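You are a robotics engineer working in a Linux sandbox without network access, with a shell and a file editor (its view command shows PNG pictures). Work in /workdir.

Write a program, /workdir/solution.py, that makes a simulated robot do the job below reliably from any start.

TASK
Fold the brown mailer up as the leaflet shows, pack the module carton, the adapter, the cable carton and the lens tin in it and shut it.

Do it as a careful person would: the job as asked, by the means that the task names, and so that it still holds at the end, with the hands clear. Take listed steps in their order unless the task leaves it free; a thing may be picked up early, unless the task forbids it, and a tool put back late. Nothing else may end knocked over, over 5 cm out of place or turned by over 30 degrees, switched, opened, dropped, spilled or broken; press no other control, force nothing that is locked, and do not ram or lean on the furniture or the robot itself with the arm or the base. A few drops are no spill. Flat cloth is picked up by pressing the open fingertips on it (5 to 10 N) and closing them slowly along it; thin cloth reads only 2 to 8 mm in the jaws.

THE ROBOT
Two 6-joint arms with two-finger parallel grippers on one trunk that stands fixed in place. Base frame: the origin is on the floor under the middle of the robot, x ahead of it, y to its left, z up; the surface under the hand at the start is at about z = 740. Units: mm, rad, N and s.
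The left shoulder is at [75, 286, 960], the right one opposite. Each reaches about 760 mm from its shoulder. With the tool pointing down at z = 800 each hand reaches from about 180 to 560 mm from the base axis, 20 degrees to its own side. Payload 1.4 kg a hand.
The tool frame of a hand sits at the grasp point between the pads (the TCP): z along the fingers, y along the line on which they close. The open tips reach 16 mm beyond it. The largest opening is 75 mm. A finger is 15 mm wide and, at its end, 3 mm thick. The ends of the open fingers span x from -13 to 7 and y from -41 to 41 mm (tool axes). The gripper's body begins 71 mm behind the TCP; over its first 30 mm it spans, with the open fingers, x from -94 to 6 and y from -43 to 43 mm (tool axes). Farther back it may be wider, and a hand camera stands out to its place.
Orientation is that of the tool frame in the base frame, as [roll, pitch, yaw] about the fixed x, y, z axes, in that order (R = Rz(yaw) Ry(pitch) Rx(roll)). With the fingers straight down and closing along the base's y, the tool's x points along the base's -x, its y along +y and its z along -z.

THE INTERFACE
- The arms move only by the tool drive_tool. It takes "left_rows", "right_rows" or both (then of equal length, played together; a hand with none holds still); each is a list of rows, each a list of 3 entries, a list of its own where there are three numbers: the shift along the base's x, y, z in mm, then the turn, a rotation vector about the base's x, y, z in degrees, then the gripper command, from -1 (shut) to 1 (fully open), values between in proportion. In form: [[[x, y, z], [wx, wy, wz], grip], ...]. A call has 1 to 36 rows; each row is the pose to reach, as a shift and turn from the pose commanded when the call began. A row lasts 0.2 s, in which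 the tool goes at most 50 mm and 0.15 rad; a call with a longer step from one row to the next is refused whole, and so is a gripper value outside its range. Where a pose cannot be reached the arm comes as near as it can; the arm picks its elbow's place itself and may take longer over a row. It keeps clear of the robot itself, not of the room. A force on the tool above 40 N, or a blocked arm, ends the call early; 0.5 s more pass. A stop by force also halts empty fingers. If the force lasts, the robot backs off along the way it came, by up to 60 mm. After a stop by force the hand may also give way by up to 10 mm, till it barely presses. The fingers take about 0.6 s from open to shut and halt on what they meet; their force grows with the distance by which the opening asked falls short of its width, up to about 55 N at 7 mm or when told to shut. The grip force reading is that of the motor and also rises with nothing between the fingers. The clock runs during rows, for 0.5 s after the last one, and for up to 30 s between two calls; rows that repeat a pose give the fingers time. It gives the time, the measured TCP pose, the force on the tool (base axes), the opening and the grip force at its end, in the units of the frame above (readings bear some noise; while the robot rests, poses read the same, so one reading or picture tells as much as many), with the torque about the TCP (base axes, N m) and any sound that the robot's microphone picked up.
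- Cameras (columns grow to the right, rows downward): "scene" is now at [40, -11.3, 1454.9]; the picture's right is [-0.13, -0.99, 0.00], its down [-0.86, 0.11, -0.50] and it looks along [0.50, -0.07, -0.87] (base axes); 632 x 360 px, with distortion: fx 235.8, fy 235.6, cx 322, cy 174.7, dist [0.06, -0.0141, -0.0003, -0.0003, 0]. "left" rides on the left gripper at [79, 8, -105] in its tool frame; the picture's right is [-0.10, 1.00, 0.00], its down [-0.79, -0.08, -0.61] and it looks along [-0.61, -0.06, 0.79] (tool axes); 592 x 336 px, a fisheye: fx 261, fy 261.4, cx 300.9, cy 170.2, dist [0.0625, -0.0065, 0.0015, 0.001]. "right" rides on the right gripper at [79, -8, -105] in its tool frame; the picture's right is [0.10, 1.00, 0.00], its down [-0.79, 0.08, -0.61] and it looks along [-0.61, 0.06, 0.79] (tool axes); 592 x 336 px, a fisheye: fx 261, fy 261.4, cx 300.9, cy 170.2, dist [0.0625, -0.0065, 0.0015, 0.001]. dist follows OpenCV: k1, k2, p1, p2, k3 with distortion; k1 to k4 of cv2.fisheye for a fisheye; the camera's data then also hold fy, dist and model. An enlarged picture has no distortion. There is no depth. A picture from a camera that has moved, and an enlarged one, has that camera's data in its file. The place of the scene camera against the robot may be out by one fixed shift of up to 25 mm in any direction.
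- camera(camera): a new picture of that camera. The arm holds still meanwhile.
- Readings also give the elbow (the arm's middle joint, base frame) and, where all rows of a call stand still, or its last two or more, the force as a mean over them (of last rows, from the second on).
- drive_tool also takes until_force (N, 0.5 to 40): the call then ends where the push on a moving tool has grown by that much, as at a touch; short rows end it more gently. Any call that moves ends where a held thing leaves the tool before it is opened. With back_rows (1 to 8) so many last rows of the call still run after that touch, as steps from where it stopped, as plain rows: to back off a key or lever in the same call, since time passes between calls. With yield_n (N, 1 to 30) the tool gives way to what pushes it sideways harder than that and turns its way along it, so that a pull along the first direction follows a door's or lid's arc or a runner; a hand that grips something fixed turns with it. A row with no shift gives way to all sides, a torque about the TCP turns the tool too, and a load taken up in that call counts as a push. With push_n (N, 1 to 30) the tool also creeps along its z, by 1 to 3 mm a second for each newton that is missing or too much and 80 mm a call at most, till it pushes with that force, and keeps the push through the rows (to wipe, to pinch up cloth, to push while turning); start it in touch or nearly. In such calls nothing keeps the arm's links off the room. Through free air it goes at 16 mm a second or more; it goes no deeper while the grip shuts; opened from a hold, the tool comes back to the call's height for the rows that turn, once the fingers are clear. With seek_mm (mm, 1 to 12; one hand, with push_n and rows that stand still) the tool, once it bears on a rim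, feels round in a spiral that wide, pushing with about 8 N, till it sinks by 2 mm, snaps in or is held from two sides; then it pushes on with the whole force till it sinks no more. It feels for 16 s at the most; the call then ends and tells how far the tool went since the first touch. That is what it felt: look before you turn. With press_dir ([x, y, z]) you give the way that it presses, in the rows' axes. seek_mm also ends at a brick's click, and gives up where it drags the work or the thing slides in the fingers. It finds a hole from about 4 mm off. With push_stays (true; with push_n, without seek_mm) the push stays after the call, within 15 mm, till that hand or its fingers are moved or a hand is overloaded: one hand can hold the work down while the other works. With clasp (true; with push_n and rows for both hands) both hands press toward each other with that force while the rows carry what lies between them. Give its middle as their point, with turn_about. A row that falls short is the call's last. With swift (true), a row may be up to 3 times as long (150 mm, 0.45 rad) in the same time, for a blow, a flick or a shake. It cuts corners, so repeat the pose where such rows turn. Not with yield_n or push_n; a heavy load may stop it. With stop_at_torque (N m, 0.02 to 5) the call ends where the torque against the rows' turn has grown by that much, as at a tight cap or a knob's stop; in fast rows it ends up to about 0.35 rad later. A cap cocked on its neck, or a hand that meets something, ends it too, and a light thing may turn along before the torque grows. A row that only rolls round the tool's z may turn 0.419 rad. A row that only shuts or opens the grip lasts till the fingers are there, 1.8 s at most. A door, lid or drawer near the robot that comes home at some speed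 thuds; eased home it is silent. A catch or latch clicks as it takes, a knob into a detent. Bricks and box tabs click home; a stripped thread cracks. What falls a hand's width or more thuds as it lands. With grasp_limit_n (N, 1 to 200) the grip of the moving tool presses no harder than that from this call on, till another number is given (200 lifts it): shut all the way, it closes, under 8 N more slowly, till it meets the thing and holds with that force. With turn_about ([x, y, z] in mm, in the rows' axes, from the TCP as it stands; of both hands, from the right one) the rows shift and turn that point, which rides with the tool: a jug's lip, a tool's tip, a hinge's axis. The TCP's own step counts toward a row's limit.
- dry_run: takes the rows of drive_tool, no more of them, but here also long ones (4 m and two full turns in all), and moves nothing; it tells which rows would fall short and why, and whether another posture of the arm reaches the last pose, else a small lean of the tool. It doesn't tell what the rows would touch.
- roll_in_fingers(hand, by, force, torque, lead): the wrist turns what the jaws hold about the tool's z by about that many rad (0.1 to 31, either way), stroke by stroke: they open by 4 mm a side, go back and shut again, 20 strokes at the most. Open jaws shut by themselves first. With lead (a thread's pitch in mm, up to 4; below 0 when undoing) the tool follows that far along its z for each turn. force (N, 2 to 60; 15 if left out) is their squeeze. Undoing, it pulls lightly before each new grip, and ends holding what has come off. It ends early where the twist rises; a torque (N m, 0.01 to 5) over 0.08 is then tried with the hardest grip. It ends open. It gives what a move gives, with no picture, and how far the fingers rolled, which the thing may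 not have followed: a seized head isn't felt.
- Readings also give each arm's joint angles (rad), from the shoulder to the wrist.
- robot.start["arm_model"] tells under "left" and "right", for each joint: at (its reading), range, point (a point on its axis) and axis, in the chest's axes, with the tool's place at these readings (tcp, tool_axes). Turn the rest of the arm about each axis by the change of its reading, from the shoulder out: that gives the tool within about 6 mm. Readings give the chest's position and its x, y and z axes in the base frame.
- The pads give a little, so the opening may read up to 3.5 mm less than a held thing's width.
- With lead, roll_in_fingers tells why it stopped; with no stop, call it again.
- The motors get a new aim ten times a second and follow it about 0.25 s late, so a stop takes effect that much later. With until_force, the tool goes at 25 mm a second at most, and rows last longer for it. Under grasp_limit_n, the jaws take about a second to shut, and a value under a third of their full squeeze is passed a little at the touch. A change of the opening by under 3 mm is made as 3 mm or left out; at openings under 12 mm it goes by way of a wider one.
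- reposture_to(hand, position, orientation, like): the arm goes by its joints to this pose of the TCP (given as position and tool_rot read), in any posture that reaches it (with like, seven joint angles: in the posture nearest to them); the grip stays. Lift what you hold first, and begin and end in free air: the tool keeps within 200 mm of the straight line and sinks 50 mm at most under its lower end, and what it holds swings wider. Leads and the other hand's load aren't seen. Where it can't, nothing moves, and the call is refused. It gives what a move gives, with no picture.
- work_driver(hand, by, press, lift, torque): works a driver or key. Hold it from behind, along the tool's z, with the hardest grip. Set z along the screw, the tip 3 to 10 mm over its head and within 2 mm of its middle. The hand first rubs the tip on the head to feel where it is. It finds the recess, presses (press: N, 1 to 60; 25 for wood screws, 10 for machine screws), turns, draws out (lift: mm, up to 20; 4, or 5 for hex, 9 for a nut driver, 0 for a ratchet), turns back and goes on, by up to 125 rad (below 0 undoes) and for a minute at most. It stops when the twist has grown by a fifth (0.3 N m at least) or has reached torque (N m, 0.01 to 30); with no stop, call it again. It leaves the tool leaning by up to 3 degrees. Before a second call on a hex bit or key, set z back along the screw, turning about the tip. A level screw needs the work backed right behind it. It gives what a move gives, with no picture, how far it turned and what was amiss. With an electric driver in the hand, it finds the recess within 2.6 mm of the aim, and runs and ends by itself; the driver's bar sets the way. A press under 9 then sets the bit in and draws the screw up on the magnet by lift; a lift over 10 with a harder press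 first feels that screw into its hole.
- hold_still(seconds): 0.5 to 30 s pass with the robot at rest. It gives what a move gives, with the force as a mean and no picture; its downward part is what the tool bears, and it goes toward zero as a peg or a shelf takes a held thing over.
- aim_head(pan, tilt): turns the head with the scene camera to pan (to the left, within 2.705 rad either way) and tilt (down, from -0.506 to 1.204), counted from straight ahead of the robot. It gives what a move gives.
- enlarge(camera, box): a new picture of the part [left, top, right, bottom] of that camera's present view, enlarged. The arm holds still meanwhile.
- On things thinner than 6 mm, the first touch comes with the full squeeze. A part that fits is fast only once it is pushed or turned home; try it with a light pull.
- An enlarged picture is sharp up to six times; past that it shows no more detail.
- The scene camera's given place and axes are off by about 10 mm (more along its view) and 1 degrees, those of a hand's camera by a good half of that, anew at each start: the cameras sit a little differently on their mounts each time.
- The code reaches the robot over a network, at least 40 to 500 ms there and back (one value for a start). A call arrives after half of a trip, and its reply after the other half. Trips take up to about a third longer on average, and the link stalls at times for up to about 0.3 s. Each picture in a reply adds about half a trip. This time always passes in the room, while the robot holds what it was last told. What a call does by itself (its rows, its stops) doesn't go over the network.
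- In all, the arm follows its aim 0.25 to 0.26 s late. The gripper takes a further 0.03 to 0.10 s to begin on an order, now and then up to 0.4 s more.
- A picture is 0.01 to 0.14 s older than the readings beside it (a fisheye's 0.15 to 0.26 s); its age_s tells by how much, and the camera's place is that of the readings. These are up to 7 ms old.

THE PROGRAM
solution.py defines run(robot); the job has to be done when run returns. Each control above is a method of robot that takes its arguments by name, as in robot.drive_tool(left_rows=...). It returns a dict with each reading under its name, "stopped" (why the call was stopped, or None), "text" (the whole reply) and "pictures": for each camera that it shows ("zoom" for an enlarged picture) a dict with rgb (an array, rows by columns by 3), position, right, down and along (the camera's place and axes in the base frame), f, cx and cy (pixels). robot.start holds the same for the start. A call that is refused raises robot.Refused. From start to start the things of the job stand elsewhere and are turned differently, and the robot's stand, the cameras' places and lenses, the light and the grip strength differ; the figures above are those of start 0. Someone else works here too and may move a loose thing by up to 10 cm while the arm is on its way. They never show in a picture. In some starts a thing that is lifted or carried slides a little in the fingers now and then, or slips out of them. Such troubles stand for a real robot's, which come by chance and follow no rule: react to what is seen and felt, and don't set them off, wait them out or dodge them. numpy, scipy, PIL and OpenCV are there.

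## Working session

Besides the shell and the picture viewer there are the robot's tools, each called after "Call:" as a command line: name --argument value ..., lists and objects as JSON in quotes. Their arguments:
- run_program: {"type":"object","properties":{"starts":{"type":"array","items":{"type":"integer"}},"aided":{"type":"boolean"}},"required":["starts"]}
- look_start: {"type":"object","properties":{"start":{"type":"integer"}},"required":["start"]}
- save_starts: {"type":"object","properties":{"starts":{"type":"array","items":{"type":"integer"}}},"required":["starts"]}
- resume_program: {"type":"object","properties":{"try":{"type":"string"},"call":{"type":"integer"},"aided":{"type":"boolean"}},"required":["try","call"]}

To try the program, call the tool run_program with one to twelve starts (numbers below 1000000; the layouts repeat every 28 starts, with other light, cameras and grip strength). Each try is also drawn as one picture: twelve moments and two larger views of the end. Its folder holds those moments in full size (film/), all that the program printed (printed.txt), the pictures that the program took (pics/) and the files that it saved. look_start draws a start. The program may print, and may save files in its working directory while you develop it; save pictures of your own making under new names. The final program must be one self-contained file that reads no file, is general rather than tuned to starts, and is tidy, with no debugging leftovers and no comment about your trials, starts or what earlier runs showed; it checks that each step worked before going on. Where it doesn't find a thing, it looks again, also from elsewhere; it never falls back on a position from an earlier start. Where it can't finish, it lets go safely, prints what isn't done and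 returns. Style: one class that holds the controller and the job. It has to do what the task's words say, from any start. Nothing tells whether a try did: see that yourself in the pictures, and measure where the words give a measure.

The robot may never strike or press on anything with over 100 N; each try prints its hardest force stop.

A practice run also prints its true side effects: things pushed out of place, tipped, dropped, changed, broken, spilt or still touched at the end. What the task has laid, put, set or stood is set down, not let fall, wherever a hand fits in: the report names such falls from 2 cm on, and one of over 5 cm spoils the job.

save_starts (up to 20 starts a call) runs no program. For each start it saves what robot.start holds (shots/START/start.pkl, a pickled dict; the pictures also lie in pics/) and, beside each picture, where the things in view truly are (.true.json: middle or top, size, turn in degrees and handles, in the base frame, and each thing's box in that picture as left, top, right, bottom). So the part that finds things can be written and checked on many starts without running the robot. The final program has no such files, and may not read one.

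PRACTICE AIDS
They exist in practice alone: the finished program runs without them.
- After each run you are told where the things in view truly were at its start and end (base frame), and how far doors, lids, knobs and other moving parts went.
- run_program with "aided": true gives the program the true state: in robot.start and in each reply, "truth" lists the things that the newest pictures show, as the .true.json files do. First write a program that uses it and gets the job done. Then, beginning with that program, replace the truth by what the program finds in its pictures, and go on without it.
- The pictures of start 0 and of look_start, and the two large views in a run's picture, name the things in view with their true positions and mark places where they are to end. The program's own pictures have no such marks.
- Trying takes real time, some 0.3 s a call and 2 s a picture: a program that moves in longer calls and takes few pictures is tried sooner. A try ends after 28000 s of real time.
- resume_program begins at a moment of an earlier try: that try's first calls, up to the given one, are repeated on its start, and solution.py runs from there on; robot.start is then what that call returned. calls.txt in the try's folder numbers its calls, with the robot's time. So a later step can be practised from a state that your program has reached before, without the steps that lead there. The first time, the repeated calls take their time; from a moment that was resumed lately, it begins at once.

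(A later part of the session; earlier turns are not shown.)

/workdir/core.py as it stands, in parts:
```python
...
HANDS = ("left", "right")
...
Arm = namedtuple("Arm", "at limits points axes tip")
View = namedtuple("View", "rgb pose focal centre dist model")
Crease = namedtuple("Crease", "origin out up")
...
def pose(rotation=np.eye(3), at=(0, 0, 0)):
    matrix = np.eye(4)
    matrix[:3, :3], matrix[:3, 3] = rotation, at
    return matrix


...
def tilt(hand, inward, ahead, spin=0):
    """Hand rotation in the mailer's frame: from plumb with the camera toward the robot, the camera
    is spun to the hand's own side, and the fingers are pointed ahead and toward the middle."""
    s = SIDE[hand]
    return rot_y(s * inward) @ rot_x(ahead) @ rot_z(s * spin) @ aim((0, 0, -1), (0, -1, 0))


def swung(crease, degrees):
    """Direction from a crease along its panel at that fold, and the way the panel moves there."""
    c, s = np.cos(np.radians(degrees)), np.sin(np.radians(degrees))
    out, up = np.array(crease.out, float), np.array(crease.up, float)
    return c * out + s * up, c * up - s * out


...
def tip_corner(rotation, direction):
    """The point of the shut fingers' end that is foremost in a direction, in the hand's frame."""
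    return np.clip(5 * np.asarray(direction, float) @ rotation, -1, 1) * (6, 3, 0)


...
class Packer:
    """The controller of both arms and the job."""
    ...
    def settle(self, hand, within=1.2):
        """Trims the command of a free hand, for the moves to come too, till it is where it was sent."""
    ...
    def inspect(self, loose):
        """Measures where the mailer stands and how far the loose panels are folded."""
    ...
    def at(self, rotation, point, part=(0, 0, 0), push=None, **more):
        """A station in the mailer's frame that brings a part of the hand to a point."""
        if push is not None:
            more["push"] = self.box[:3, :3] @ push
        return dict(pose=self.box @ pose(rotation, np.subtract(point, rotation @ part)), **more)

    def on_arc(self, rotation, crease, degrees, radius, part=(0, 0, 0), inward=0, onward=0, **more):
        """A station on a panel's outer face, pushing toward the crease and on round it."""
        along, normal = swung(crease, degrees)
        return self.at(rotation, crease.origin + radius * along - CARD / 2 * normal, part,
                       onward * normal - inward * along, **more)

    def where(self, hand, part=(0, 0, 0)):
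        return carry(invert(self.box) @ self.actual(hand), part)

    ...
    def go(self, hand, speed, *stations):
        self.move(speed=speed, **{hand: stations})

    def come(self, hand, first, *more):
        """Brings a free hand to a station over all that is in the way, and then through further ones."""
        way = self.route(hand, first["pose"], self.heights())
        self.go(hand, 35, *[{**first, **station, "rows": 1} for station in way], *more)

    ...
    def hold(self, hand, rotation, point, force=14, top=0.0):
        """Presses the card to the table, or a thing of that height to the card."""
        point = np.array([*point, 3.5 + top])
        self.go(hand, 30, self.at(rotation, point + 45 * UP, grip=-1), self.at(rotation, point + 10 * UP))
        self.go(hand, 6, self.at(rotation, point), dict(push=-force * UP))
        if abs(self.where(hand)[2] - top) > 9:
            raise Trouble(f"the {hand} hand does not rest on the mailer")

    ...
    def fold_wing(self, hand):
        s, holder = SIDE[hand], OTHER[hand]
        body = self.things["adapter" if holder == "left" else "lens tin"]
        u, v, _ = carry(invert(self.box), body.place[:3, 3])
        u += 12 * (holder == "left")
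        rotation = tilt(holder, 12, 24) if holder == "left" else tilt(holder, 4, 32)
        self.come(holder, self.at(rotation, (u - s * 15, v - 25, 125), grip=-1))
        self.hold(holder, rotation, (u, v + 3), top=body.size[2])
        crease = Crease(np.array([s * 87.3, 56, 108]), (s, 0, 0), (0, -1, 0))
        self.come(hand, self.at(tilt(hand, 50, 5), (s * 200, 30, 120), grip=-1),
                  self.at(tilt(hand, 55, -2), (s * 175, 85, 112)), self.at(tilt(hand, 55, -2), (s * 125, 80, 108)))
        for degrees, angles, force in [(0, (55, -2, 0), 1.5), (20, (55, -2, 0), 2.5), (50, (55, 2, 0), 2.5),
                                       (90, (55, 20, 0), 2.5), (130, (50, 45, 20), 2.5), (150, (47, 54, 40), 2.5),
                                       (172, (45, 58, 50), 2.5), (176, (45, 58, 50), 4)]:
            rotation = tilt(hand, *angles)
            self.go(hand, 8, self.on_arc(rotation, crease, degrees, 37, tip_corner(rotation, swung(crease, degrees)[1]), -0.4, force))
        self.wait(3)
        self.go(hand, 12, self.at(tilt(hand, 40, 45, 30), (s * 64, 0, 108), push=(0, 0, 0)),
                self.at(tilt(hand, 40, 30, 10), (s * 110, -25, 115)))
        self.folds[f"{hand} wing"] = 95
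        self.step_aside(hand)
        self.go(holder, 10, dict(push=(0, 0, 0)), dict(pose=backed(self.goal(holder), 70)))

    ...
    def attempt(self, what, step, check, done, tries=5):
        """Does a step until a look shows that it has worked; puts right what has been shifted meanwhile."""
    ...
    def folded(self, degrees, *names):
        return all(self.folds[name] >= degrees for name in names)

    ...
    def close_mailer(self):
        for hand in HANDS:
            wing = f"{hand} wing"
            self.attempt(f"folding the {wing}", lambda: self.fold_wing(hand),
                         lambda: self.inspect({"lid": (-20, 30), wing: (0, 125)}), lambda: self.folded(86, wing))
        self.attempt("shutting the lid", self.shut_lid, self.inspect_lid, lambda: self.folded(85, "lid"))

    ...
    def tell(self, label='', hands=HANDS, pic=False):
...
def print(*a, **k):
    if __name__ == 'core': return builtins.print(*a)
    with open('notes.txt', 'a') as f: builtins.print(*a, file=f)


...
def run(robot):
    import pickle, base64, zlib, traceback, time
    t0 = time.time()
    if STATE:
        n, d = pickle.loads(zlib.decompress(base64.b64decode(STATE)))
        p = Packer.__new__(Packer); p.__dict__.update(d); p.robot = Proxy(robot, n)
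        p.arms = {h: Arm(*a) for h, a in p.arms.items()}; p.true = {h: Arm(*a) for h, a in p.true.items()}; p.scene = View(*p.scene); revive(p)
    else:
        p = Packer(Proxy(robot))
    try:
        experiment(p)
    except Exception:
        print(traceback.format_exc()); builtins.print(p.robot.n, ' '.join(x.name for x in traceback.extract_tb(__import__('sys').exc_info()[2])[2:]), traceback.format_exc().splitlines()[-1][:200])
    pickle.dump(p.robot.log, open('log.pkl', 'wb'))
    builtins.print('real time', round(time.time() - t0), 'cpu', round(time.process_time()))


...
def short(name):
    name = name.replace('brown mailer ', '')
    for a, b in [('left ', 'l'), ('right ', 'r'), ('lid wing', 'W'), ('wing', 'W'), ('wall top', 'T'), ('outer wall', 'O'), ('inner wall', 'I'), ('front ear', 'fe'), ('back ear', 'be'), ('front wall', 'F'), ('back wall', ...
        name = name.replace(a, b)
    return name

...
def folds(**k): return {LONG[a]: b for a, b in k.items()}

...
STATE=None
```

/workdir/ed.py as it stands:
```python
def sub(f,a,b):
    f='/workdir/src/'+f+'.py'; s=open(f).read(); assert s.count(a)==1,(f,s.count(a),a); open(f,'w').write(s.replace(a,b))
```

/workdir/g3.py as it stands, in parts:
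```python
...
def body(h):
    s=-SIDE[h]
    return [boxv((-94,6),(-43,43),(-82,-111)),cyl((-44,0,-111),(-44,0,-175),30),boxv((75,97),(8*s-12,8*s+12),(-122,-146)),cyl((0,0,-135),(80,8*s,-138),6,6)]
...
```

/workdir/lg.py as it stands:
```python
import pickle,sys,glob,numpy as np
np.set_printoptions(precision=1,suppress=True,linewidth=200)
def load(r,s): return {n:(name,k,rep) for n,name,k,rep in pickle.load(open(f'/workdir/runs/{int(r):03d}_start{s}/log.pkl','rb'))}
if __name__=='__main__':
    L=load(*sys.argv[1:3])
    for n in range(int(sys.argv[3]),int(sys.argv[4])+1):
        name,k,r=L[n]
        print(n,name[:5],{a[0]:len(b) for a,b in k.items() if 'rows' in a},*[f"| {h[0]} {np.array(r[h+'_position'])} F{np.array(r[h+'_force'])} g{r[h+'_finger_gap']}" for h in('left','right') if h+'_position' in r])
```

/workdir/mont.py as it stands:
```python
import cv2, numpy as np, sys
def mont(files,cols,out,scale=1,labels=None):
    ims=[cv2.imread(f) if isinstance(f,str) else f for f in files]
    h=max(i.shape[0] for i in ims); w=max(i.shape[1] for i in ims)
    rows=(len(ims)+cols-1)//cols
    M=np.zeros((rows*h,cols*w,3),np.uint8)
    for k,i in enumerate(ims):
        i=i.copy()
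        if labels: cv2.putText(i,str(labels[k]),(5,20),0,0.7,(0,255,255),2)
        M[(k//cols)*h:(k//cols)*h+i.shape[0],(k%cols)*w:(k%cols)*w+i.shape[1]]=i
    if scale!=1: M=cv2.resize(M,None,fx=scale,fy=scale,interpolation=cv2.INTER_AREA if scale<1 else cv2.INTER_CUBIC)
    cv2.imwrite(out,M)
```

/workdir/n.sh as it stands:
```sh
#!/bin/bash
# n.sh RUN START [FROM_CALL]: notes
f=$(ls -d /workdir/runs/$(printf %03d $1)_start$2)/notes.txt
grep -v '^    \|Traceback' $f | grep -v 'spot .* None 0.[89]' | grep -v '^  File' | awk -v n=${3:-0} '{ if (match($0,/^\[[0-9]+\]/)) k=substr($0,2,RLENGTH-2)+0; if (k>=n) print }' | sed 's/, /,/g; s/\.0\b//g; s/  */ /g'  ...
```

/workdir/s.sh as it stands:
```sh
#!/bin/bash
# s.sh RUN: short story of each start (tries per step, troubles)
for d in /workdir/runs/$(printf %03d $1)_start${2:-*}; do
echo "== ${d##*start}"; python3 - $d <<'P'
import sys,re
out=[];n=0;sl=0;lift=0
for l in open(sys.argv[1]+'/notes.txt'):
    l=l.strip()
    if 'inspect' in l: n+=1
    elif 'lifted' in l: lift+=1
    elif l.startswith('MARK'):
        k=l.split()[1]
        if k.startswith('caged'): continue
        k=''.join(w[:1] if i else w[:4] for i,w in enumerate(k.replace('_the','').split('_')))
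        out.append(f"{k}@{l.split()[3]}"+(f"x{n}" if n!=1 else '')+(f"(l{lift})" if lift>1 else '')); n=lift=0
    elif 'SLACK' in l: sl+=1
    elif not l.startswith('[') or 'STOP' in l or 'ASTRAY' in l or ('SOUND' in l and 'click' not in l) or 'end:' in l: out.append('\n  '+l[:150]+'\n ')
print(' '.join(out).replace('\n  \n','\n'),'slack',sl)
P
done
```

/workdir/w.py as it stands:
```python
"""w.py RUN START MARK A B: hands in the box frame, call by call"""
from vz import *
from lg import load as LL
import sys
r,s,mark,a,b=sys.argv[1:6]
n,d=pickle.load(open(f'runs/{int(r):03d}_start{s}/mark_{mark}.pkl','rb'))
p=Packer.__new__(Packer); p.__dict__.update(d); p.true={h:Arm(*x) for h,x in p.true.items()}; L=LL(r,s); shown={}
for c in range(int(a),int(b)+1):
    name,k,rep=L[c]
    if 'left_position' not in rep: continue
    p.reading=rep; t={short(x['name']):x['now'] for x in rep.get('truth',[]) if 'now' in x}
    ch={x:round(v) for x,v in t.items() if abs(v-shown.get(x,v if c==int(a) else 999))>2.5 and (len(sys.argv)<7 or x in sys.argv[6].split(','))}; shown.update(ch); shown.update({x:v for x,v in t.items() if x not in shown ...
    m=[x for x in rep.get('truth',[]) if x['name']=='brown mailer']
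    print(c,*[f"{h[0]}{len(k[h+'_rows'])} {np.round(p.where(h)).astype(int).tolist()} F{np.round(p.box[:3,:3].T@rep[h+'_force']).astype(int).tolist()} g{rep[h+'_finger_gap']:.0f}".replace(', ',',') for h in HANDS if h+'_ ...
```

```bash
cd /workdir && ./s.sh 66; ./n.sh 66 24 524 | head -40; cat vz.py | head -60
```

```text
== 1
read@257x8 raisfw@290 raisbw@305 foldre@321 foldle@337 rolllw@385(l2) rollrw@423 packmc@452 packa@473 packcc@493 packlt@510 foldlw@529 
  folding the right wing: the left hand does not rest on the mailer
  foldrw@558x2 shutl@611x2 
  The mailer is folded, packed and shut.
  [613] end: lI=86 lO=90 lT=94 lW=90 rI=96 rO=90 rT=83 rW=101
  slack 0
== 13
read@166x7 raisfw@199 raisbw@212 foldre@228 foldle@244 rolllw@291 rollrw@330 packmc@388x2 packa@440x2 packcc@459 packlt@480 foldlw@499 foldrw@537x2 shutl@587x2 
  The mailer is folded, packed and shut.
  [589] end: lI=86 lO=90 lT=94 lW=89 rI=96 rO=90 rT=83 rW=100 box[421,-8,741] -88 t0
  slack 0
== 24

  [101] STOP stopped in row 22 (left hand): the force on the tool passed its limit at 40 N (the reading
  pushing the flat mailer: a move was cut short: stopped in row 22 (left hand): the force on the tool passed its limit at 40 N (the readings are from af
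  [106] ASTRAY left [-11.72, 6.54, 4.89]
  [122] STOP stopped in row 4 (left hand): the force on the tool passed its limit at 40 N (the readings
  pushing the flat mailer: a move was cut short: stopped in row 4 (left hand): the force on the tool passed its limit at 40 N (the readings are from aft
  read@221x10 
  raising the front wall: the right hand has missed the card
  raisfw@273x2(l2) raisbw@289 foldre@305 foldle@321 rolllw@369(l2) 
  rolling the right wall: the right hand has missed the card
  rollrw@430x2(l2) packmc@459 packa@483 packcc@504 packlt@524 foldlw@543 
  folding the right wing: the left hand does not rest on the mailer
  [556] STOP stopped in row 6 (left hand): the force on the tool passed its limit at 40 N (the readings
  folding the right wing: a move was cut short: stopped in row 6 (left hand): the force on the tool passed its limit at 40 N (the readings are from afte
  folding the right wing: the left hand does not rest on the mailer
  Given up: folding the right wing did not succeed in 5 tries. Not done: shutting the lid
  [626] end: lT=84 lW=78 rI=95 rO=90 rT=84 rW=54 box[403,-1,741] -89 t0
  slack 0
== 4
read@125x3 raisfw@158 raisbw@171 foldre@187 foldle@203 rolllw@253(l2) rollrw@297(l2) packmc@328 packa@350 packcc@371 packlt@395 
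  folding the right wing: the left hand does not rest on the mailer
  foldrw@538x8 
  [582] STOP stopped in row 2 (right hand): the arm was blocked; the commanded pose is now the measured
  shutting the lid: a move was cut short: stopped in row 2 (right hand): the arm was blocked; the commanded pose is now the measured one
  shutl@636x3 
  The mailer is folded, packed and shut.
  [638] end: lI=86 lO=90 lT=94 lW=89 rI=94 rO=90 rT=85 rW=100
  slack 0
== 5

  [81] STOP stopped in row 17 (right hand): the force on the tool passed its limit at 40 N (the readin
  pushing the flat mailer: a move was cut short: stopped in row 17 (right hand): the force on the tool passed its limit at 40 N (the readings are from a
  pushing the flat mailer: a move was cut short: stops so far: 1, the hardest at 40 N
  [108] STOP stopped in row 22 (right hand): the arm was blocked (hand on something outside); the comma
  pushing the flat mailer: a move was cut short: stopped in row 22 (right hand): the arm was blocked (hand on something outside); the commanded pose is 
  [122] STOP stopped in row 21 (right hand): the arm was blocked (hand on something outside); the comma
  pushing the flat mailer: a move was cut short: stopped in row 21 (right hand): the arm was blocked (hand on something outside); the commanded pose is 
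  [136] STOP stopped in row 21 (right hand): the arm was blocked (hand on something outside); the comma
  pushing the flat mailer: a move was cut short: stopped in row 21 (right hand): the arm was blocked (hand on something outside); the commanded pose is 
  [150] STOP stopped in row 21 (right hand): the arm was blocked (hand on something outside); the comma
  pushing the flat mailer: a move was cut short: stopped in row 21 (right hand): the arm was blocked (hand on something outside); the commanded pose is 
  [155] ASTRAY right [-13.64, 3.88, 1.46]
  read@236x12 
  raising the front wall: the right hand has missed the card
  raisfw@288x2(l2) raisbw@301 foldre@317 foldle@333 rolllw@377 rollrw@415 packmc@443 packa@464 packcc@483 packlt@504 foldlw@523 
  [526] STOP stopped in row 7 (left hand): the force on the tool passed its limit at 40 N (the readings
  folding the right wing: a move was cut short: stopped in row 7 (left hand): the force on the tool passed its limit at 40 N (the readings are from afte
  foldrw@580x4 shutl@632x2 
  The mailer is folded, packed and shut.
  [634] end: lI=86 lO=90 lT=94 lW=90 rI=94 rO=90 rT=86 rW=100
  slack 0
== 7
read@135x3 raisfw@168 raisbw@185 foldre@201 foldle@217 rolllw@266(l2) 
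  rolling the right wall: the right hand has missed the card
  rollrw@327x2(l2) packmc@362 packa@384 packcc@424x2 packlt@448 foldlw@505x3 
  folding the right wing: the left hand does not rest on the mailer
  foldrw@553x3 shutl@613x3 
  The mailer is folded, packed and shut.
  [615] end: lO=90 lT=94 rI=98 rO=90 rT=82 box[422,-9,741] -90 t0
  slack 0
[524] packed? lens tin [40.04,-24.12,1.5] 86.16
MARK packing_the_lens_tin call 524 clock 1261.5
[543] inspect 776 [397.53,13.18] -86.29 L=0/-1 lW=96/97
MARK folding_the_left_wing call 543 clock 1305.2
folding the right wing: the left hand does not rest on the mailer
[553] inspect 731 [399.07,14.26] -86.79 L=8/6 rW=-1/-1
[556] STOP stopped in row 6 (left hand): the force on the tool passed its limit at 40 N (the readings
folding the right wing: a move was cut short: stopped in row 6 (left hand): the force on the tool passed its limit at 40 N (the readings are from after the stop); the com
[563] inspect 822 [396.82,14.41] -86.28 L=5/4 rW=-0/-1
[582] inspect 690 moved [393.74,16.74] -84.64 L=8/5 rW=16/13
[601] inspect 703 moved [394.32,19] -83.14 L=10/7 rW=54/54
[612] inspect 750 moved [398,-7.23] -89.63 
folding the right wing: the left hand does not rest on the mailer
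[622] inspect 843 [399.26,-5.47] -89.12 L=8/7 rW=54/54
Given up: folding the right wing did not succeed in 5 tries. Not done: shutting the lid
[626] end: lW=78 rW=54 box[403,-1,741] -89 t0
from core import *
import pickle,json,time
from mont import mont
np.set_printoptions(precision=1,suppress=True,linewidth=200)
LONG={short(n if n!='tuck' else 'tuck flap').replace('wing','W'):n for n in PANELS}
def folds(**k): return {LONG[a]:b for a,b in k.items()}
def load(f,fix):
    d=json.load(open(f[:-3]+'json')); d['rgb']=cv2.imread(f)[...,::-1].copy(); v=make_view(d); return v._replace(pose=v.pose@fix)
def draw(v,box,F,k=2):
    im=cv2.resize(v.rgb[...,::-1],None,fx=k,fy=k,interpolation=cv2.INTER_CUBIC)
    for p in seen_rims(v,panel_poses(box,F),list(PANELS))[0]: cv2.circle(im,np.int32((p+0.5)*k*16-8).tolist(),10,(255,255,0),-1,cv2.LINE_AA,4)
    return im
```

```bash
cd /workdir && ls runs/066_start24 runs/066_start24/pics | head -30; ls runs/066_start24/pics | tail -30 | grep png; python3 w.py 66 24 folding_the_left_wing 544 601 lW,rW,L
```

```text
runs/066_start24:
calls.txt
film
film.png
log.pkl
mark_caged_left.pkl
mark_caged_right.pkl
mark_folding_the_left_ears.pkl
mark_folding_the_left_wing.pkl
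mark_folding_the_right_ears.pkl
mark_packing_the_adapter.pkl
mark_packing_the_cable_carton.pkl
mark_packing_the_lens_tin.pkl
mark_packing_the_module_carton.pkl
mark_raising_the_back_wall.pkl
mark_raising_the_front_wall.pkl
mark_ready.pkl
mark_rolling_the_left_wall.pkl
mark_rolling_the_right_wall.pkl
notes.txt
pics
printed.txt
solution.py

runs/066_start24/pics:
000_left.json
000_left.png
000_right.json
000_right.png
000_scene.json
590_scene.png
591_zoom.png
600_scene.png
601_zoom.png
610_scene.png
611_zoom.png
629_scene.png
630_zoom.png
648_scene.png
649_zoom.png
659_scene.png
660_zoom.png
669_scene.png
670_zoom.png
674_zoom.png
544 l14 [-39,-63,118] F[-1,0,2] g0  y-86 t0 
545 l5 [-13,-19,44] F[-4,-5,8] g0 L=8 lW=105 y-86 t9 
546 l7 [-18,-12,32] F[1,-6,22] g0 L=18 y-86 t11 
547 r3 [404,-174,223] F[0,0,-1] g0  y-86 t11 
548 l5 [-15,-5,39] F[-3,-3,2] g0 L=8 lW=110 y-87 t8 
549 l3 [-16,-11,36] F[0,-1,0] g14 lW=97 y-87 t0 
550 l5 [-34,-48,79] F[3,5,-2] g14  y-87 t0 
551 l18 [-401,-127,215] F[0,0,-2] g14 rW=-1 y-87 t0 
554 l14 [-39,-61,119] F[-1,-1,1] g0  y-87 t0 
555 l5 [-20,-27,37] F[-5,-5,5] g0  y-87 t4 
556 l7 [-19,-22,24] F[0,0,1] g0 L=4 lW=94 y-86 t0 STOP
557 l3 [-21,-24,23] F[-1,1,1] g0  y-86 t0 
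558 l3 [-20,-24,23] F[0,-1,0] g14  y-86 t0 
559 l5 [-37,-55,71] F[1,3,-3] g14 lW=89 y-86 t0 
560 r3 [404,-173,223] F[-1,-1,0] g0  y-86 t0 
561 l18 [-401,-127,215] F[1,3,0] g14  y-86 t0 
564 l14 [-37,-62,120] F[0,2,2] g0  y-86 t0 
565 l5 [-23,-33,26] F[4,2,-1] g0  y-86 t0 
566 l7 [-23,-35,18] F[-1,-2,18] g0  y-86 t0 
567 r16 [120,78,108] F[3,10,-2] g0  y-86 t0 
568 r3 [121,58,108] F[1,10,-2] g0 rW=3 y-86 t0 
569 r2 [119,46,107] F[2,8,0] g0 rW=10 y-86 t0 
570 r3 [108,38,111] F[2,6,2] g0 rW=14 y-86 t0 
571 r4 [94,38,115] F[4,8,-1] g0  y-86 t0 
572 r7 [85,57,129] F[10,3,4] g0 rW=30 L=18 y-86 t0 
573 r5 [88,70,143] F[12,-1,8] g0 rW=24 L=14 y-86 t0 
574 r3 [79,85,155] F[12,-2,9] g0 rW=13 L=10 y-85 t0 
575 r1 [79,90,156] F[8,-2,6] g0  y-85 t0 
576  y-85 t0 
577 r10 [108,-24,121] F[-1,-1,-4] g0 L=4 y-85 t0 
578 r3 [190,-22,110] F[-2,-6,-1] g0  y-85 t0 
579 l10 [-37,-63,79] F[2,1,-1] g0  y-84 t0 
580 l17 [-399,-126,216] F[2,1,-1] g0 r17 [403,-174,220] F[-1,0,-2] g0  y-84 t0 
583 l16 [-38,-61,119] F[-3,-2,1] g0  y-84 t0 
584 l5 [-24,-34,26] F[1,1,2] g0  y-84 t0 
585 l7 [-25,-34,19] F[0,-1,20] g0  y-84 t0 
586 r16 [117,78,104] F[0,-5,-1] g0  y-84 t0 
587 r3 [116,57,105] F[-1,-5,0] g0  y-84 t0 
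588 r2 [114,43,105] F[1,6,0] g0 rW=20 L=9 y-84 t0 
589 r3 [105,35,109] F[3,7,-1] g0 rW=27 L=14 y-84 t0 
590 r4 [87,41,118] F[4,7,0] g0 rW=20 y-84 t0 
591 r7 [77,45,120] F[8,0,4] g0 rW=71 y-84 t0 
592 r5 [76,58,124] F[6,2,2] g0 rW=90 L=8 y-84 t0 
593 r3 [78,72,125] F[10,-1,6] g0 rW=94 L=2 y-84 t0 
594 r1 [77,76,126] F[8,-3,2] g0  y-83 t0 
595  y-83 t0 
596 r10 [107,-25,116] F[-1,0,1] g0 rW=54 L=7 y-83 t0 
597 r3 [189,-19,109] F[-1,-5,-1] g0  y-83 t0 
598 l10 [-37,-63,78] F[1,2,-2] g0  y-83 t0 
599 l18 [-399,-126,217] F[0,1,-2] g0 r18 [403,-174,221] F[-1,1,0] g0  y-83 t0 
```

```bash
cd /workdir && cat > wa.py <<'E'
"""wa.py RUN START MARK A B NAMES: like w.py, with all named folds at every call"""
from vz import *
from lg import load as LL
import sys
r,s,mark,a,b=sys.argv[1:6]
n,d=pickle.load(open(f'runs/{int(r):03d}_start{s}/mark_{mark}.pkl','rb'))
p=Packer.__new__(Packer); p.__dict__.update(d); p.true={h:Arm(*x) for h,x in p.true.items()}; L=LL(r,s)
for c in range(int(a),int(b)+1):
    name,k,rep=L[c]
    if 'left_position' not in rep: continue
    p.reading=rep; t={short(x['name']):x['now'] for x in rep.get('truth',[]) if 'now' in x}
    m=[x for x in rep.get('truth',[]) if x['name']=='brown mailer']
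    print(c,*[f"{h[0]} {np.round(p.where(h)).astype(int).tolist()} F{np.round(p.box[:3,:3].T@rep[h+'_force']).astype(int).tolist()}".replace(', ',',') for h in HANDS if h+'_rows' in k],' '.join(f'{x}={t[x]:.0f}' for x in sys.argv[6].split(',') if x in t),f"y{m[0]['yaw']:.0f}" if m else '','STOP'*bool(rep.get('stopped')))
E
python3 wa.py 66 24 folding_the_left_wing 567 577 rW,L,B,K; python3 wa.py 66 24 packing_the_lens_tin 528 538 lW,L,B,K;  python3 wa.py 66 1 folding_the_left_wing 543 553 rW,L,B,K
```

```text
567 r [120,78,108] F[3,10,-2] rW=-1 L=4 B=89 y-86 
568 r [121,58,108] F[1,10,-2] rW=3 B=90 y-86 
569 r [119,46,107] F[2,8,0] rW=10 B=91 y-86 
570 r [108,38,111] F[2,6,2] rW=14 B=91 y-86 
571 r [94,38,115] F[4,8,-1] rW=16 B=91 y-86 
572 r [85,57,129] F[10,3,4] rW=30 L=18 B=91 y-86 
573 r [88,70,143] F[12,-1,8] rW=24 L=14 B=91 K=-1 y-86 
574 r [79,85,155] F[12,-2,9] rW=13 L=10 B=91 K=-1 y-85 
575 r [79,90,156] F[8,-2,6] rW=12 L=8 B=91 K=-1 y-85 
576 rW=12 L=8 B=91 K=-1 y-85 
577 r [108,-24,121] F[-1,-1,-4] rW=13 L=4 B=91 y-85 
528 l [-128,74,104] F[-2,6,-2] lW=0 B=89 y-86 
529 l [-128,55,103] F[0,-6,0] lW=8 B=90 y-86 
530 l [-127,44,101] F[-2,6,-1] lW=16 B=91 y-86 
531 l [-117,26,102] F[-3,6,-2] lW=44 B=91 y-86 
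532 l [-95,19,103] F[-2,4,-1] lW=80 B=91 y-86 
533 l [-69,19,98] F[-3,0,4] lW=116 y-86 
534 l [-60,32,103] F[-2,0,1] lW=137 L=-3 y-86 
535 l [-53,45,103] F[-3,-2,1] lW=157 L=-4 y-86 
536 l [-54,54,109] F[0,-2,-1] lW=167 L=-5 B=88 y-86 
537 lW=167 L=-5 B=88 y-86 
538 l [-114,-29,111] F[2,0,0] lW=97 B=89 y-86 
543 r [122,78,104] F[-1,-1,0] rW=-1 L=10 B=88 y-88 
544 r [121,57,107] F[2,11,-1] rW=1 B=88 y-88 
545 r [120,48,108] F[2,10,-1] rW=13 B=88 y-88 
546 r [112,38,108] F[3,7,0] rW=33 B=88 y-88 
547 r [92,30,107] F[3,7,-2] rW=77 L=10 B=88 y-88 
548 r [62,20,102] F[0,4,-3] rW=130 L=10 B=88 y-88 
549 r [54,33,102] F[3,-4,2] rW=157 L=10 B=88 y-88 
550 r [46,42,98] F[2,-4,3] rW=172 L=10 B=88 y-88 
551 r [49,45,98] F[2,-5,0] rW=167 L=4 B=88 y-88 
552 rW=172 L=1 B=88 y-88 
553 r [110,-27,116] F[-1,0,-4] rW=101 B=89 y-88 
```

```bash
cd /workdir && cat > build.py <<'E'
"""build.py EXPERIMENT [RUN:START:MARK ...]: dev solution.py (and core.py for offline use)"""
import sys,glob,base64,zlib,pickle
src=''.join(open(f).read() for f in sorted(glob.glob('/workdir/src/[a-z]*_*.py')))+open('/workdir/src/dev.py').read()
open('/workdir/core.py','w').write(src+'\nSTATE=None\n')
if len(sys.argv)>1:
    st={}
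    for a in sys.argv[2:]:
        r,ss,mark=a.split(':')
        for s in ss.split(','):
            d=f'/workdir/runs/{int(r):03d}_start{s}'; raw=open(f'{d}/mark_{mark}.pkl','rb').read()
            n,m=pickle.loads(raw)
            st[tuple(m['reading']['left_joint angles'])+(m['reading']['clock'],)]=base64.b64encode(zlib.compress(raw)).decode(); print('resume',d[14:],'call',n)
    open('/workdir/solution.py','w').write(src+'\n\n'+open(sys.argv[1]).read()+f'\nSTATE={st!r}\n')
E
python3 - <<'E'
from ed import sub
sub('dev','''        n, d = pickle.loads(zlib.decompress(base64.b64decode(STATE)))
''','''        key = min(STATE, key=lambda k: abs(k[-1] - robot.start['clock']) + 30 * np.abs(np.subtract(k[:-1], robot.start.get('left_joint angles', k[:-1]))).sum()) if 'clock' in robot.start else None
        if key is None:
            key = min(STATE, key=lambda k: pick(STATE[k], robot.start))
        n, d = pickle.loads(zlib.decompress(base64.b64decode(STATE[key])))
''')
open('/workdir/src/dev.py','a').write('''
def pick(raw, start):
    import pickle, base64, zlib
    n, d = pickle.loads(zlib.decompress(base64.b64decode(raw)))
    cam = list(start['pictures'].values())[0]
    return np.abs(np.subtract(cam['position'], View(*d['scene']).pose[:3, 3])).sum()
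''')
sub('c_fold','''        u += 12 * (holder == "left")
        rotation = tilt(holder, 12, 24) if holder == "left" else tilt(holder, 4, 32)
        self.come(holder, self.at(rotation, (u - s * 15, v - 25, 125), grip=-1))
        self.hold(holder, rotation, (u, v + 3), top=body.size[2])
        crease = Crease(np.array([s * 87.3, 56, 108]), (s, 0, 0), (0, -1, 0))
        self.come(hand, self.at(tilt(hand, 50, 5), (s * 200, 30, 120), grip=-1),
                  self.at(tilt(hand, 55, -2), (s * 175, 85, 112)), self.at(tilt(hand, 55, -2), (s * 125, 80, 108)))
        for degrees, angles, force in [(0, (55, -2, 0), 1.5), (20, (55, -2, 0), 2.5), (50, (55, 2, 0), 2.5),
                                       (90, (55, 20, 0), 2.5), (130, (50, 45, 20), 2.5), (150, (47, 54, 40), 2.5),
                                       (172, (45, 58, 50), 2.5), (176, (45, 58, 50), 4)]:
            rotation = tilt(hand, *angles)
            self.go(hand, 8, self.on_arc(rotation, crease, degrees, 37, tip_corner(rotation, swung(crease, degrees)[1]), -0.4, force))
''','''        u += 8 * (holder == "left")
        rotation = tilt(holder, 2, 32)
        self.come(holder, self.at(rotation, (u, v - 25, 125), grip=-1))
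        self.hold(holder, rotation, (u, v + 3), top=body.size[2])
        lid = 50 * np.sin(np.radians(self.folds["lid"]))
        self.come(hand, self.at(tilt(hand, 50, 5), (s * 200, 30, 120), grip=-1),
                  self.at(tilt(hand, 55, -2), (s * 175, 85, 112)), self.at(tilt(hand, 55, -2), (s * 125, 80, 108)))
        for degrees, give, angles, force in [
                (0, 0, (55, -2, 0), 1.5), (20, 4, (55, -2, 0), 2.5), (45, 5, (55, 2, 0), 2.5), (70, 4, (55, 10, 0), 2),
                (95, 2, (55, 22, 0), 2), (130, -1, (50, 45, 20), 2.5), (150, -3, (47, 54, 40), 2.5),
                (172, -4, (45, 58, 50), 2.5), (176, -4, (45, 58, 50), 4)]:
            rotation, crease = tilt(hand, *angles), Crease(np.array([s * 87.3, 56 - lid - give, 108]), (s, 0, 0), (0, -1, 0))
            self.go(hand, 8, self.on_arc(rotation, crease, degrees, 37, tip_corner(rotation, swung(crease, degrees)[1]), -0.4, force))
            if 0 < degrees < 100:
                self.settle(hand, 3)
''')
E
cat > x.py <<'E'
def experiment(p):
    for hand in HANDS:
        wing = f"{hand} wing"
        p.attempt(f"folding the {wing}", lambda: p.fold_wing(hand),
                     lambda: p.inspect({"lid": (-20, 30), wing: (0, 125)}), lambda: p.folded(86, wing), 2)
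E
python3 - <<'E'
import pickle
n,d=pickle.load(open('/workdir/runs/066_start24/mark_packing_the_lens_tin.pkl','rb'))
print(n,d['reading'].keys())
E
tail -n +520 runs/066_start24/calls.txt | head -8;  python3 build.py x.py 66:24,4,7,5,13,1:packing_the_lens_tin
```

```text
524 dict_keys(['stopped', 'text', 'clock', 'left_position', 'left_tool_rot', 'left_force', 'left_moment', 'left_finger_gap', 'left_gripper_force', 'left_joint angles', 'left_elbow', 'right_position', 'right_tool_rot', 'right_force', 'right_moment', 'right_finger_gap', 'right_gripper_force', 'right_joint angles', 'right_elbow', "right joints allow a turn about the tool's z of", 'chest position', 'chest axes', 'head pan, tilt', 'stops so far', 'truth'])
520 1257.2 s drive_tool
521 1261.5 s drive_tool
522 1261.9 s camera
523 1262.7 s enlarge
524 1264.1 s enlarge
525 1268.2 s drive_tool
526 1270.2 s drive_tool
527 1272.6 s drive_tool
resume 066_start24 call 524
resume 066_start4 call 395
resume 066_start7 call 448
resume 066_start5 call 504
resume 066_start13 call 480
resume 066_start1 call 510
```

Call:
resume_program --try "066_start24" --call 524 --aided true

```text
start 24: the program ran to its end; ended at 1376 s after 56 calls; force stops 2, the hardest at 40 N; side effects: none; picture: runs/067_start24/film.png
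truly, at the start (base frame, mm): brown mailer middle [391.0, 20.0, 741.0], turned -35.0 degrees; module carton middle [301.0, 265.0, 752.0], turned 90.0 degrees; brown mailer inside top [393.0, 23.0, 743.0], turned -35.0 degrees; adapter middle [377.0, 453.0, 749.0], turned -159.0 degrees; cable carton middle [497.0, -197.0, 748.0], turned -33.0 degrees; lens tin middle [316.0, -177.0, 750.0], turned 172.0 degrees; brown mailer left back ear middle [340.0, 158.0, 741.0], turned to 0.0 degrees (shut 90.0, open 0.0); brown mailer left lid wing middle [399.0, 222.0, 741.0], turned to 0.0 degrees (shut 90.0, open 0.0); brown mailer front wall middle [342.0, -50.0, 741.0], turned to 0.0 degrees (shut 90.0, open 0.0); brown mailer left front ear middle [244.0, 19.0, 741.0], turned to -0.0 degrees (shut 90.0, open 0.0); brown mailer left outer wall middle [286.0, 93.0, 741.0], turned to -0.0 degrees (shut 90.0, open 0.0); brown mailer left wall top middle [259.0, 111.0, 741.0], turned to 0.0 degrees (shut 90.0, open 0.0); brown mailer left inner wall middle [233.0, 129.0, 741.0], turned to 0.0 degrees (shut 90.0, open 0.0); brown mailer back wall middle [440.0, 91.0, 741.0], turned to -0.0 degrees (shut 90.0, open 0.0); brown mailer lid middle [487.0, 159.0, 741.0], turned to -0.0 degrees (shut 90.0, open 0.0); brown mailer right front ear middle [441.0, -117.0, 741.0], turned to -0.0 degrees (shut 90.0, open 0.0)
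truly, at the end (base frame, mm): brown mailer middle [390.0, 19.0, 741.0], turned -84.0 degrees; module carton middle [412.0, 54.0, 755.0], turned 5.0 degrees; brown mailer inside top [394.0, 20.0, 743.0], turned -84.0 degrees; adapter middle [361.0, 47.0, 752.0], turned -174.0 degrees; cable carton middle [422.0, -13.0, 751.0], turned 7.0 degrees; lens tin middle [374.0, -22.0, 753.0], turned 158.0 degrees; power lead middle [355.0, 557.0, 742.0]; power plug middle [469.0, 533.0, 746.0], turned -90.0 degrees; power lead middle [355.0, 652.0, 742.0]; power plug middle [469.0, 582.0, 746.0], turned -90.0 degrees; brown mailer left wall top middle [380.0, 114.0, 800.0], turned to 83.5 degrees (shut 90.0, open 0.0); brown mailer left lid wing middle [419.0, 106.0, 856.0], turned to 99.9 degrees (shut 90.0, open 0.0); brown mailer left front ear middle [348.0, 111.0, 770.0], turned to 89.5 degrees (shut 90.0, open 0.0); brown mailer left outer wall middle [380.0, 117.0, 771.0], turned to 89.5 degrees (shut 90.0, open 0.0); brown mailer left inner wall middle [381.0, 110.0, 772.0], turned to 95.7 degrees (shut 90.0, open 0.0); power plug middle [469.0, 628.0, 746.0], turned -90.0 degrees
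truly, parts that move: brown mailer left back ear turns from 90 (shut) to 0 (open) degrees: 0 at the start, -27.7 to 153.8 on the way, 89.5 at the end; brown mailer left lid wing turns from 90 (shut) to 0 (open) degrees: 0 at the start, 0 to 172 on the way, 99.9 at the end; brown mailer front wall turns from 90 (shut) to 0 (open) degrees: 0 at the start, 0 to 143.1 on the way, 89.1 at the end; brown mailer left front ear turns from 90 (shut) to 0 (open) degrees: -0 at the start, -18.7 to 148.3 on the way, 89.5 at the end; brown mailer left outer wall turns from 90 (shut) to 0 (open) degrees: -0 at the start, -0 to 90.4 on the way, 89.5 at the end; brown mailer left wall top turns from 90 (shut) to 0 (open) degrees: 0 at the start, 0 to 114.7 on the way, 83.5 at the end; brown mailer left inner wall turns from 90 (shut) to 0 (open) degrees: 0 at the start, -1.9 to 98 on the way, 95.7 at the end; brown mailer back wall turns from 90 (shut) to 0 (open) degrees: -0 at the start, -0 to 147.7 on the way, 89.1 at the end
real time 91 cpu 8
```

Call:
resume_program --try "066_start4" --call 395 --aided true

```text
start 4: the program ran to its end; ended at 937 s after 51 calls; force stops 0; side effects: none; picture: runs/068_start4/film.png
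truly, at the start (base frame, mm): brown mailer middle [469.0, -13.0, 741.0], turned -95.0 degrees; module carton middle [560.0, 412.0, 752.0], turned -91.0 degrees; brown mailer inside top [473.0, -14.0, 743.0], turned -95.0 degrees; adapter middle [460.0, 298.0, 749.0], turned -128.0 degrees; cable carton middle [516.0, -383.0, 748.0], turned 75.0 degrees; lens tin middle [606.0, -279.0, 750.0], turned -121.0 degrees; brown mailer left front ear middle [395.0, 113.0, 741.0], turned to -0.0 degrees (shut 90.0, open 0.0); brown mailer left inner wall middle [486.0, 177.0, 741.0], turned to 0.0 degrees (shut 90.0, open 0.0); brown mailer left wall top middle [483.0, 146.0, 741.0], turned to 0.0 degrees (shut 90.0, open 0.0); brown mailer left outer wall middle [480.0, 114.0, 741.0], turned to -0.0 degrees (shut 90.0, open 0.0); brown mailer front wall middle [384.0, -6.0, 741.0], turned to 0.0 degrees (shut 90.0, open 0.0); brown mailer left back ear middle [563.0, 98.0, 741.0], turned to 0.0 degrees (shut 90.0, open 0.0); brown mailer back wall middle [554.0, -21.0, 741.0], turned to -0.0 degrees (shut 90.0, open 0.0); brown mailer right front ear middle [374.0, -125.0, 741.0], turned to -0.0 degrees (shut 90.0, open 0.0); brown mailer left lid wing middle [648.0, 79.0, 741.0], turned to 0.0 degrees (shut 90.0, open 0.0); brown mailer right inner wall middle [451.0, -204.0, 741.0], turned to 0.0 degrees (shut 90.0, open 0.0)
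truly, at the end (base frame, mm): brown mailer middle [414.0, -9.0, 741.0], turned -87.0 degrees; module carton middle [438.0, 32.0, 755.0], turned -177.0 degrees; brown mailer inside top [418.0, -9.0, 743.0], turned -87.0 degrees; adapter middle [387.0, 21.0, 752.0], turned 2.0 degrees; cable carton middle [444.0, -44.0, 751.0], turned -176.0 degrees; lens tin middle [393.0, -49.0, 753.0], turned -122.0 degrees; power lead middle [455.0, 507.0, 742.0]; power lead middle [455.0, 602.0, 742.0]; brown mailer right wall top middle [418.0, -105.0, 800.0], turned to 83.2 degrees (shut 90.0, open 0.0); brown mailer right front ear middle [386.0, -106.0, 770.0], turned to 89.5 degrees (shut 90.0, open 0.0); brown mailer right lid wing middle [456.0, -91.0, 856.0], turned to 99.9 degrees (shut 90.0, open 0.0); brown mailer right outer wall middle [418.0, -108.0, 771.0], turned to 89.5 degrees (shut 90.0, open 0.0); brown mailer left wall top middle [409.0, 86.0, 800.0], turned to 83.3 degrees (shut 90.0, open 0.0); brown mailer left front ear middle [377.0, 84.0, 770.0], turned to 89.5 degrees (shut 90.0, open 0.0); brown mailer right inner wall middle [418.0, -101.0, 772.0], turned to 96.1 degrees (shut 90.0, open 0.0); brown mailer left lid wing middle [448.0, 76.0, 856.0], turned to 99.4 degrees (shut 90.0, open 0.0)
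truly, parts that move: brown mailer left front ear turns from 90 (shut) to 0 (open) degrees: -0 at the start, -18.4 to 148.3 on the way, 89.5 at the end; brown mailer left inner wall turns from 90 (shut) to 0 (open) degrees: 0 at the start, -0.8 to 109.5 on the way, 95.9 at the end; brown mailer left wall top turns from 90 (shut) to 0 (open) degrees: 0 at the start, 0 to 114.2 on the way, 83.3 at the end; brown mailer left outer wall turns from 90 (shut) to 0 (open) degrees: -0 at the start, -0 to 90.5 on the way, 89.5 at the end; brown mailer front wall turns from 90 (shut) to 0 (open) degrees: 0 at the start, 0 to 143 on the way, 89.2 at the end; brown mailer left back ear turns from 90 (shut) to 0 (open) degrees: 0 at the start, -18.3 to 153.8 on the way, 89.5 at the end; brown mailer back wall turns from 90 (shut) to 0 (open) degrees: -0 at the start, -0 to 144.4 on the way, 89.1 at the end; brown mailer right front ear turns from 90 (shut) to 0 (open) degrees: -0 at the start, -18.4 to 149.6 on the way, 89.5 at the end
real time 71 cpu 6
```

```bash
cd /workdir && ./n.sh 67 24; ./n.sh 68 4; python3 wa.py 67 24 folding_the_left_wing 552 574 rW,L;  python3 wa.py 68 4 folding_the_left_wing 398 416 lW,L
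```

```text
[554] inspect 780 [397.03,13.18] -86.28 L=0/-1 lW=106/100
MARK folding_the_left_wing call 554 clock 1320.1
[580] inspect 670 moved [388.27,15.49] -84.26 L=1/-1 rW=101/101
MARK folding_the_right_wing call 580 clock 1374.6
[421] inspect 866 [428.85,-11.36] -88.53 L=2/1 lW=102/100
MARK folding_the_left_wing call 421 clock 888.5
[446] inspect 823 [423.91,-9.95] -87.4 L=0/-1 rW=100/100
MARK folding_the_right_wing call 446 clock 936.5
552 l [-402,-127,215] F[2,0,-2] r [404,-174,220] F[-4,-3,-3]  y-86 
555 l [-28,-62,116] F[0,0,1] L=-1 y-86 
556 l [-26,-29,27] F[1,-1,3] L=-1 y-86 
557 l [-25,-29,19] F[-1,0,18]  y-86 
558 r [122,78,108] F[1,8,-2] rW=-1 y-86 
559 r [122,60,107] F[2,6,0] rW=4 y-86 
560 r [121,45,106] F[0,6,-2] rW=14 y-86 
561 r [114,33,107] F[4,8,-1] rW=31 y-86 
562 r [105,28,106] F[3,4,0] rW=52 y-86 
563 r [102,15,106] F[1,-2,1] rW=69 y-86 
564 r [100,25,106] F[1,-6,1] rW=67 y-86 
565 r [103,19,104] F[1,2,-2] rW=67 y-86 
566 r [103,24,109] F[1,-1,-1] rW=64 y-86 
567 r [89,25,109] F[3,3,-1] rW=88 y-86 
568 r [87,19,105] F[1,-2,0] rW=90 y-86 
569 r [87,22,107] F[0,-1,-1] rW=91 y-86 
570 r [61,25,107] F[4,-1,-3] rW=127 L=-2 y-86 
571 r [54,38,106] F[3,-2,-3] rW=148 L=-4 y-86 
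572 r [52,58,111] F[2,0,4] rW=172 L=-6 y-86 
573 r [51,63,113] F[1,-5,0] rW=172 L=-8 y-86 
574 rW=172 L=-8 y-86 
398 r [38,-25,23] F[-1,0,16] L=1 y-88 
399 l [-131,77,101] F[-1,3,-2] lW=-1 y-88 
400 l [-128,55,102] F[-1,6,0] lW=6 y-88 
401 l [-126,40,102] F[-2,11,-1] lW=16 y-88 
402 l [-125,41,105] F[0,-2,0] lW=16 y-88 
403 l [-121,43,108] F[-1,7,0] lW=14 y-88 
404 l [-125,44,107] F[0,2,1] lW=13 y-88 
405 l [-118,32,107] F[-2,10,0] lW=27 y-88 
406 l [-116,29,104] F[-2,3,0] lW=34 y-88 
407 l [-106,21,105] F[-3,8,-1] lW=58 y-88 
408 l [-103,18,103] F[-2,0,1] lW=66 y-88 
409 l [-102,22,108] F[-2,0,-1] lW=66 y-88 
410 l [-91,20,107] F[-1,3,-3] lW=88 y-88 
411 l [-64,19,105] F[-1,1,3] lW=123 y-88 
412 l [-55,35,106] F[-4,-3,2] lW=147 L=-1 y-88 
413 l [-50,51,109] F[-3,-5,3] lW=167 L=-2 y-88 
414 l [-53,58,111] F[-4,-5,2] lW=172 L=-4 y-88 
415 lW=172 L=-4 y-88 
416 l [-115,-27,113] F[1,-1,-3] lW=100 y-88 
```

```bash
cd /workdir && python3 - <<'E'
from ed import sub
sub('c_fold','''                self.settle(hand, 3)
''','''                self.settle(hand, 4.5)
''')
E
cat > x.py <<'E'
def experiment(p):
    p.close_mailer(); p.tell('end', [])
E
python3 build.py x.py 66:24,4,7,5,13,1:packing_the_lens_tin >/dev/null; ./n.sh 66 4 538 | head -30;  ./n.sh 66 7 553 | head -30
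```

```text
[538] inspect 762 moved [429.02,-8.74] -86.05 L=4/4 rW=102/100
MARK folding_the_right_wing call 538 clock 1146.3
[556] inspect 687 [430.02,-9.67] -85.51 L=8/6 K=44/44
[564] near: K=99 L=28 lW=83 rW=100 box[421,-9,741] -85 t0 | r at[8,-6,135] err[-2,10,8] F[0,1,4]
[569] both 31: K=42 L=25 | r at[6,2,105] err[-5,17,6] F[2,1,5]
[574] both 37: K=48 L=28 | r at[6,-1,99] err[-4,17,9] F[-3,7,10]
[580] both 48: L=34 lW=87 box[420,-11,741] -86 t0 | r at[8,-8,89] err[-3,12,8] F[4,5,16]
[582] STOP stopped in row 2 (right hand): the arm was blocked; the commanded pose is now the measured
shutting the lid: a move was cut short: stopped in row 2 (right hand): the arm was blocked; the commanded pose is now the measured one
[592] inspect 619 moved [426.98,-12.91] -87.21 L=22/19 K=51/54
[594] side view 25
[609] near: K=93 L=36 box[418,-13,741] -87 t0 | r at[10,-14,126] err[0,2,0] F[-1,-1,3]
[614] both 47: K=114 L=44 | r at[10,-14,99] err[-1,2,0] F[3,-3,4]
[615] both 53: K=116 L=50 | r at[10,-17,92] err[0,1,2] F[-6,4,3]
[620] both 65: K=114 L=63 | r at[11,-23,79] err[0,-3,-2] F[-2,-3,4]
[625] both 70: K=111 L=69 | r at[11,-25,74] err[1,-2,-1] F[3,-3,0]
[626] entered 74: K=107 L=72 | r at[9,-28,72] err[-1,-3,-1] F[5,-6,3]
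[628] pressed 94: K=88 L=92 lW=89 rW=100
[633] inspect 1063 [425.76,-14.74] -86.96 L=96/92 K=110/88
[635] side view 90
MARK shutting_the_lid call 636 clock 1332.6
The mailer is folded,packed and shut.
[638] end: lW=89 rW=100
[553] inspect 742 moved [400.65,16.14] -84.23 L=2/2 rW=108/100
MARK folding_the_right_wing call 553 clock 1179.3
[565] inspect 750 [405.5,-3.49] -90.63 
[582] inspect 828 [408.76,-4.26] -89.77 L=8/4 K=42/44
[592] near: K=90 L=37 lW=88 rW=100 box[420,-7,741] -90 t0 | r at[9,-14,129] err[-1,3,3] F[-1,0,4]
[594] both 47: K=109 L=46 | r at[9,-14,100] err[-1,1,2] F[-4,2,3]
[595] both 55: K=116 L=53 | r at[10,-17,90] err[0,1,0] F[-3,3,4]
[601] both 63: K=113 L=63 box[422,-8,741] -90 t0 | r at[12,-21,81] err[1,-1,0] F[1,-3,1]
[602] both 68: K=112 L=66 | r at[11,-23,75] err[1,-1,1] F[6,-6,4]
[603] entered 75: K=106 L=73 | r at[10,-27,70] err[0,-2,-2] F[1,-3,4]
[605] pressed 93: K=88 L=92 lW=89 rT=82 rW=100
[610] inspect 1156 [409.27,-7.26] -89.27 L=96/92 K=111/88
[612] side view 90
MARK shutting_the_lid call 613 clock 1308
The mailer is folded,packed and shut.
[615] end: rI=98 rT=82 box[422,-9,741] -90 t0
```

Call:
resume_program --try "066_start7" --call 448 --aided true

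```text
start 7: the program ran to its end; ended at 1246 s after 163 calls; force stops 0; side effects: none; picture: runs/069_start7/film.png
truly, at the start (base frame, mm): brown mailer middle [457.0, -149.0, 741.0], turned -82.0 degrees; module carton middle [434.0, 144.0, 752.0], turned 95.0 degrees; brown mailer inside top [461.0, -148.0, 743.0], turned -82.0 degrees; adapter middle [546.0, 165.0, 749.0], turned -14.0 degrees; cable carton middle [726.0, -362.0, 748.0], turned -165.0 degrees; lens tin middle [604.0, -345.0, 750.0], turned -71.0 degrees; power lead middle [455.0, 452.0, 742.0]; power lead middle [455.0, 357.0, 742.0]; brown mailer right front ear middle [390.0, -279.0, 741.0], turned to -0.0 degrees (shut 90.0, open 0.0); power plug middle [569.0, 428.0, 746.0], turned -90.0 degrees; power plug middle [569.0, 382.0, 746.0], turned -90.0 degrees; power plug middle [569.0, 477.0, 746.0], turned -90.0 degrees; power plug middle [569.0, 333.0, 746.0], turned -90.0 degrees; power plug middle [569.0, 525.0, 746.0], turned -90.0 degrees; brown mailer right inner wall middle [483.0, -338.0, 741.0], turned to 0.0 degrees (shut 90.0, open 0.0); brown mailer right wall top middle [479.0, -307.0, 741.0], turned to 0.0 degrees (shut 90.0, open 0.0)
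truly, at the end (base frame, mm): brown mailer middle [416.0, -6.0, 741.0], turned -91.0 degrees; module carton middle [439.0, 27.0, 755.0], turned -4.0 degrees; brown mailer inside top [420.0, -6.0, 743.0], turned -91.0 degrees; adapter middle [390.0, 27.0, 752.0], turned -4.0 degrees; cable carton middle [440.0, -55.0, 751.0], turned -10.0 degrees; lens tin middle [397.0, -46.0, 753.0], turned -65.0 degrees; power lead middle [455.0, 452.0, 742.0]; power lead middle [455.0, 357.0, 742.0]; brown mailer right lid wing middle [473.0, -115.0, 855.0], turned to -0.7 degrees (shut 90.0, open 0.0); power plug middle [569.0, 428.0, 746.0], turned -90.0 degrees; power plug middle [569.0, 382.0, 746.0], turned -90.0 degrees; brown mailer right wall top middle [414.0, -101.0, 800.0], turned to 81.2 degrees (shut 90.0, open 0.0); brown mailer right front ear middle [382.0, -100.0, 769.0], turned to 89.5 degrees (shut 90.0, open 0.0); power plug middle [569.0, 477.0, 746.0], turned -90.0 degrees; power plug middle [569.0, 333.0, 746.0], turned -90.0 degrees; brown mailer left wall top middle [418.0, 89.0, 800.0], turned to 81.4 degrees (shut 90.0, open 0.0)
truly, parts that move: brown mailer right front ear turns from 90 (shut) to 0 (open) degrees: -0 at the start, -18 to 147.6 on the way, 89.5 at the end; brown mailer right inner wall turns from 90 (shut) to 0 (open) degrees: 0 at the start, -1.4 to 110.1 on the way, 98.1 at the end; brown mailer right wall top turns from 90 (shut) to 0 (open) degrees: 0 at the start, 0 to 112.6 on the way, 81.2 at the end; brown mailer right outer wall turns from 90 (shut) to 0 (open) degrees: -0 at the start, -0 to 90.5 on the way, 89.6 at the end; brown mailer front wall turns from 90 (shut) to 0 (open) degrees: 0 at the start, -0.1 to 142.8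 on the way, 89.4 at the end; brown mailer left inner wall turns from 90 (shut) to 0 (open) degrees: 0 at the start, -1.2 to 110.2 on the way, 97.9 at the end; brown mailer left wall top turns from 90 (shut) to 0 (open) degrees: 0 at the start, 0 to 111 on the way, 81.4 at the end; brown mailer left outer wall turns from 90 (shut) to 0 (open) degrees: -0 at the start, -0 to 90.4 on the way, 89.6 at the end
611 close_mailer attempt <run_path>.Trouble: folding the left wing did not succeed in 5 tries
real time 206 cpu 13
```

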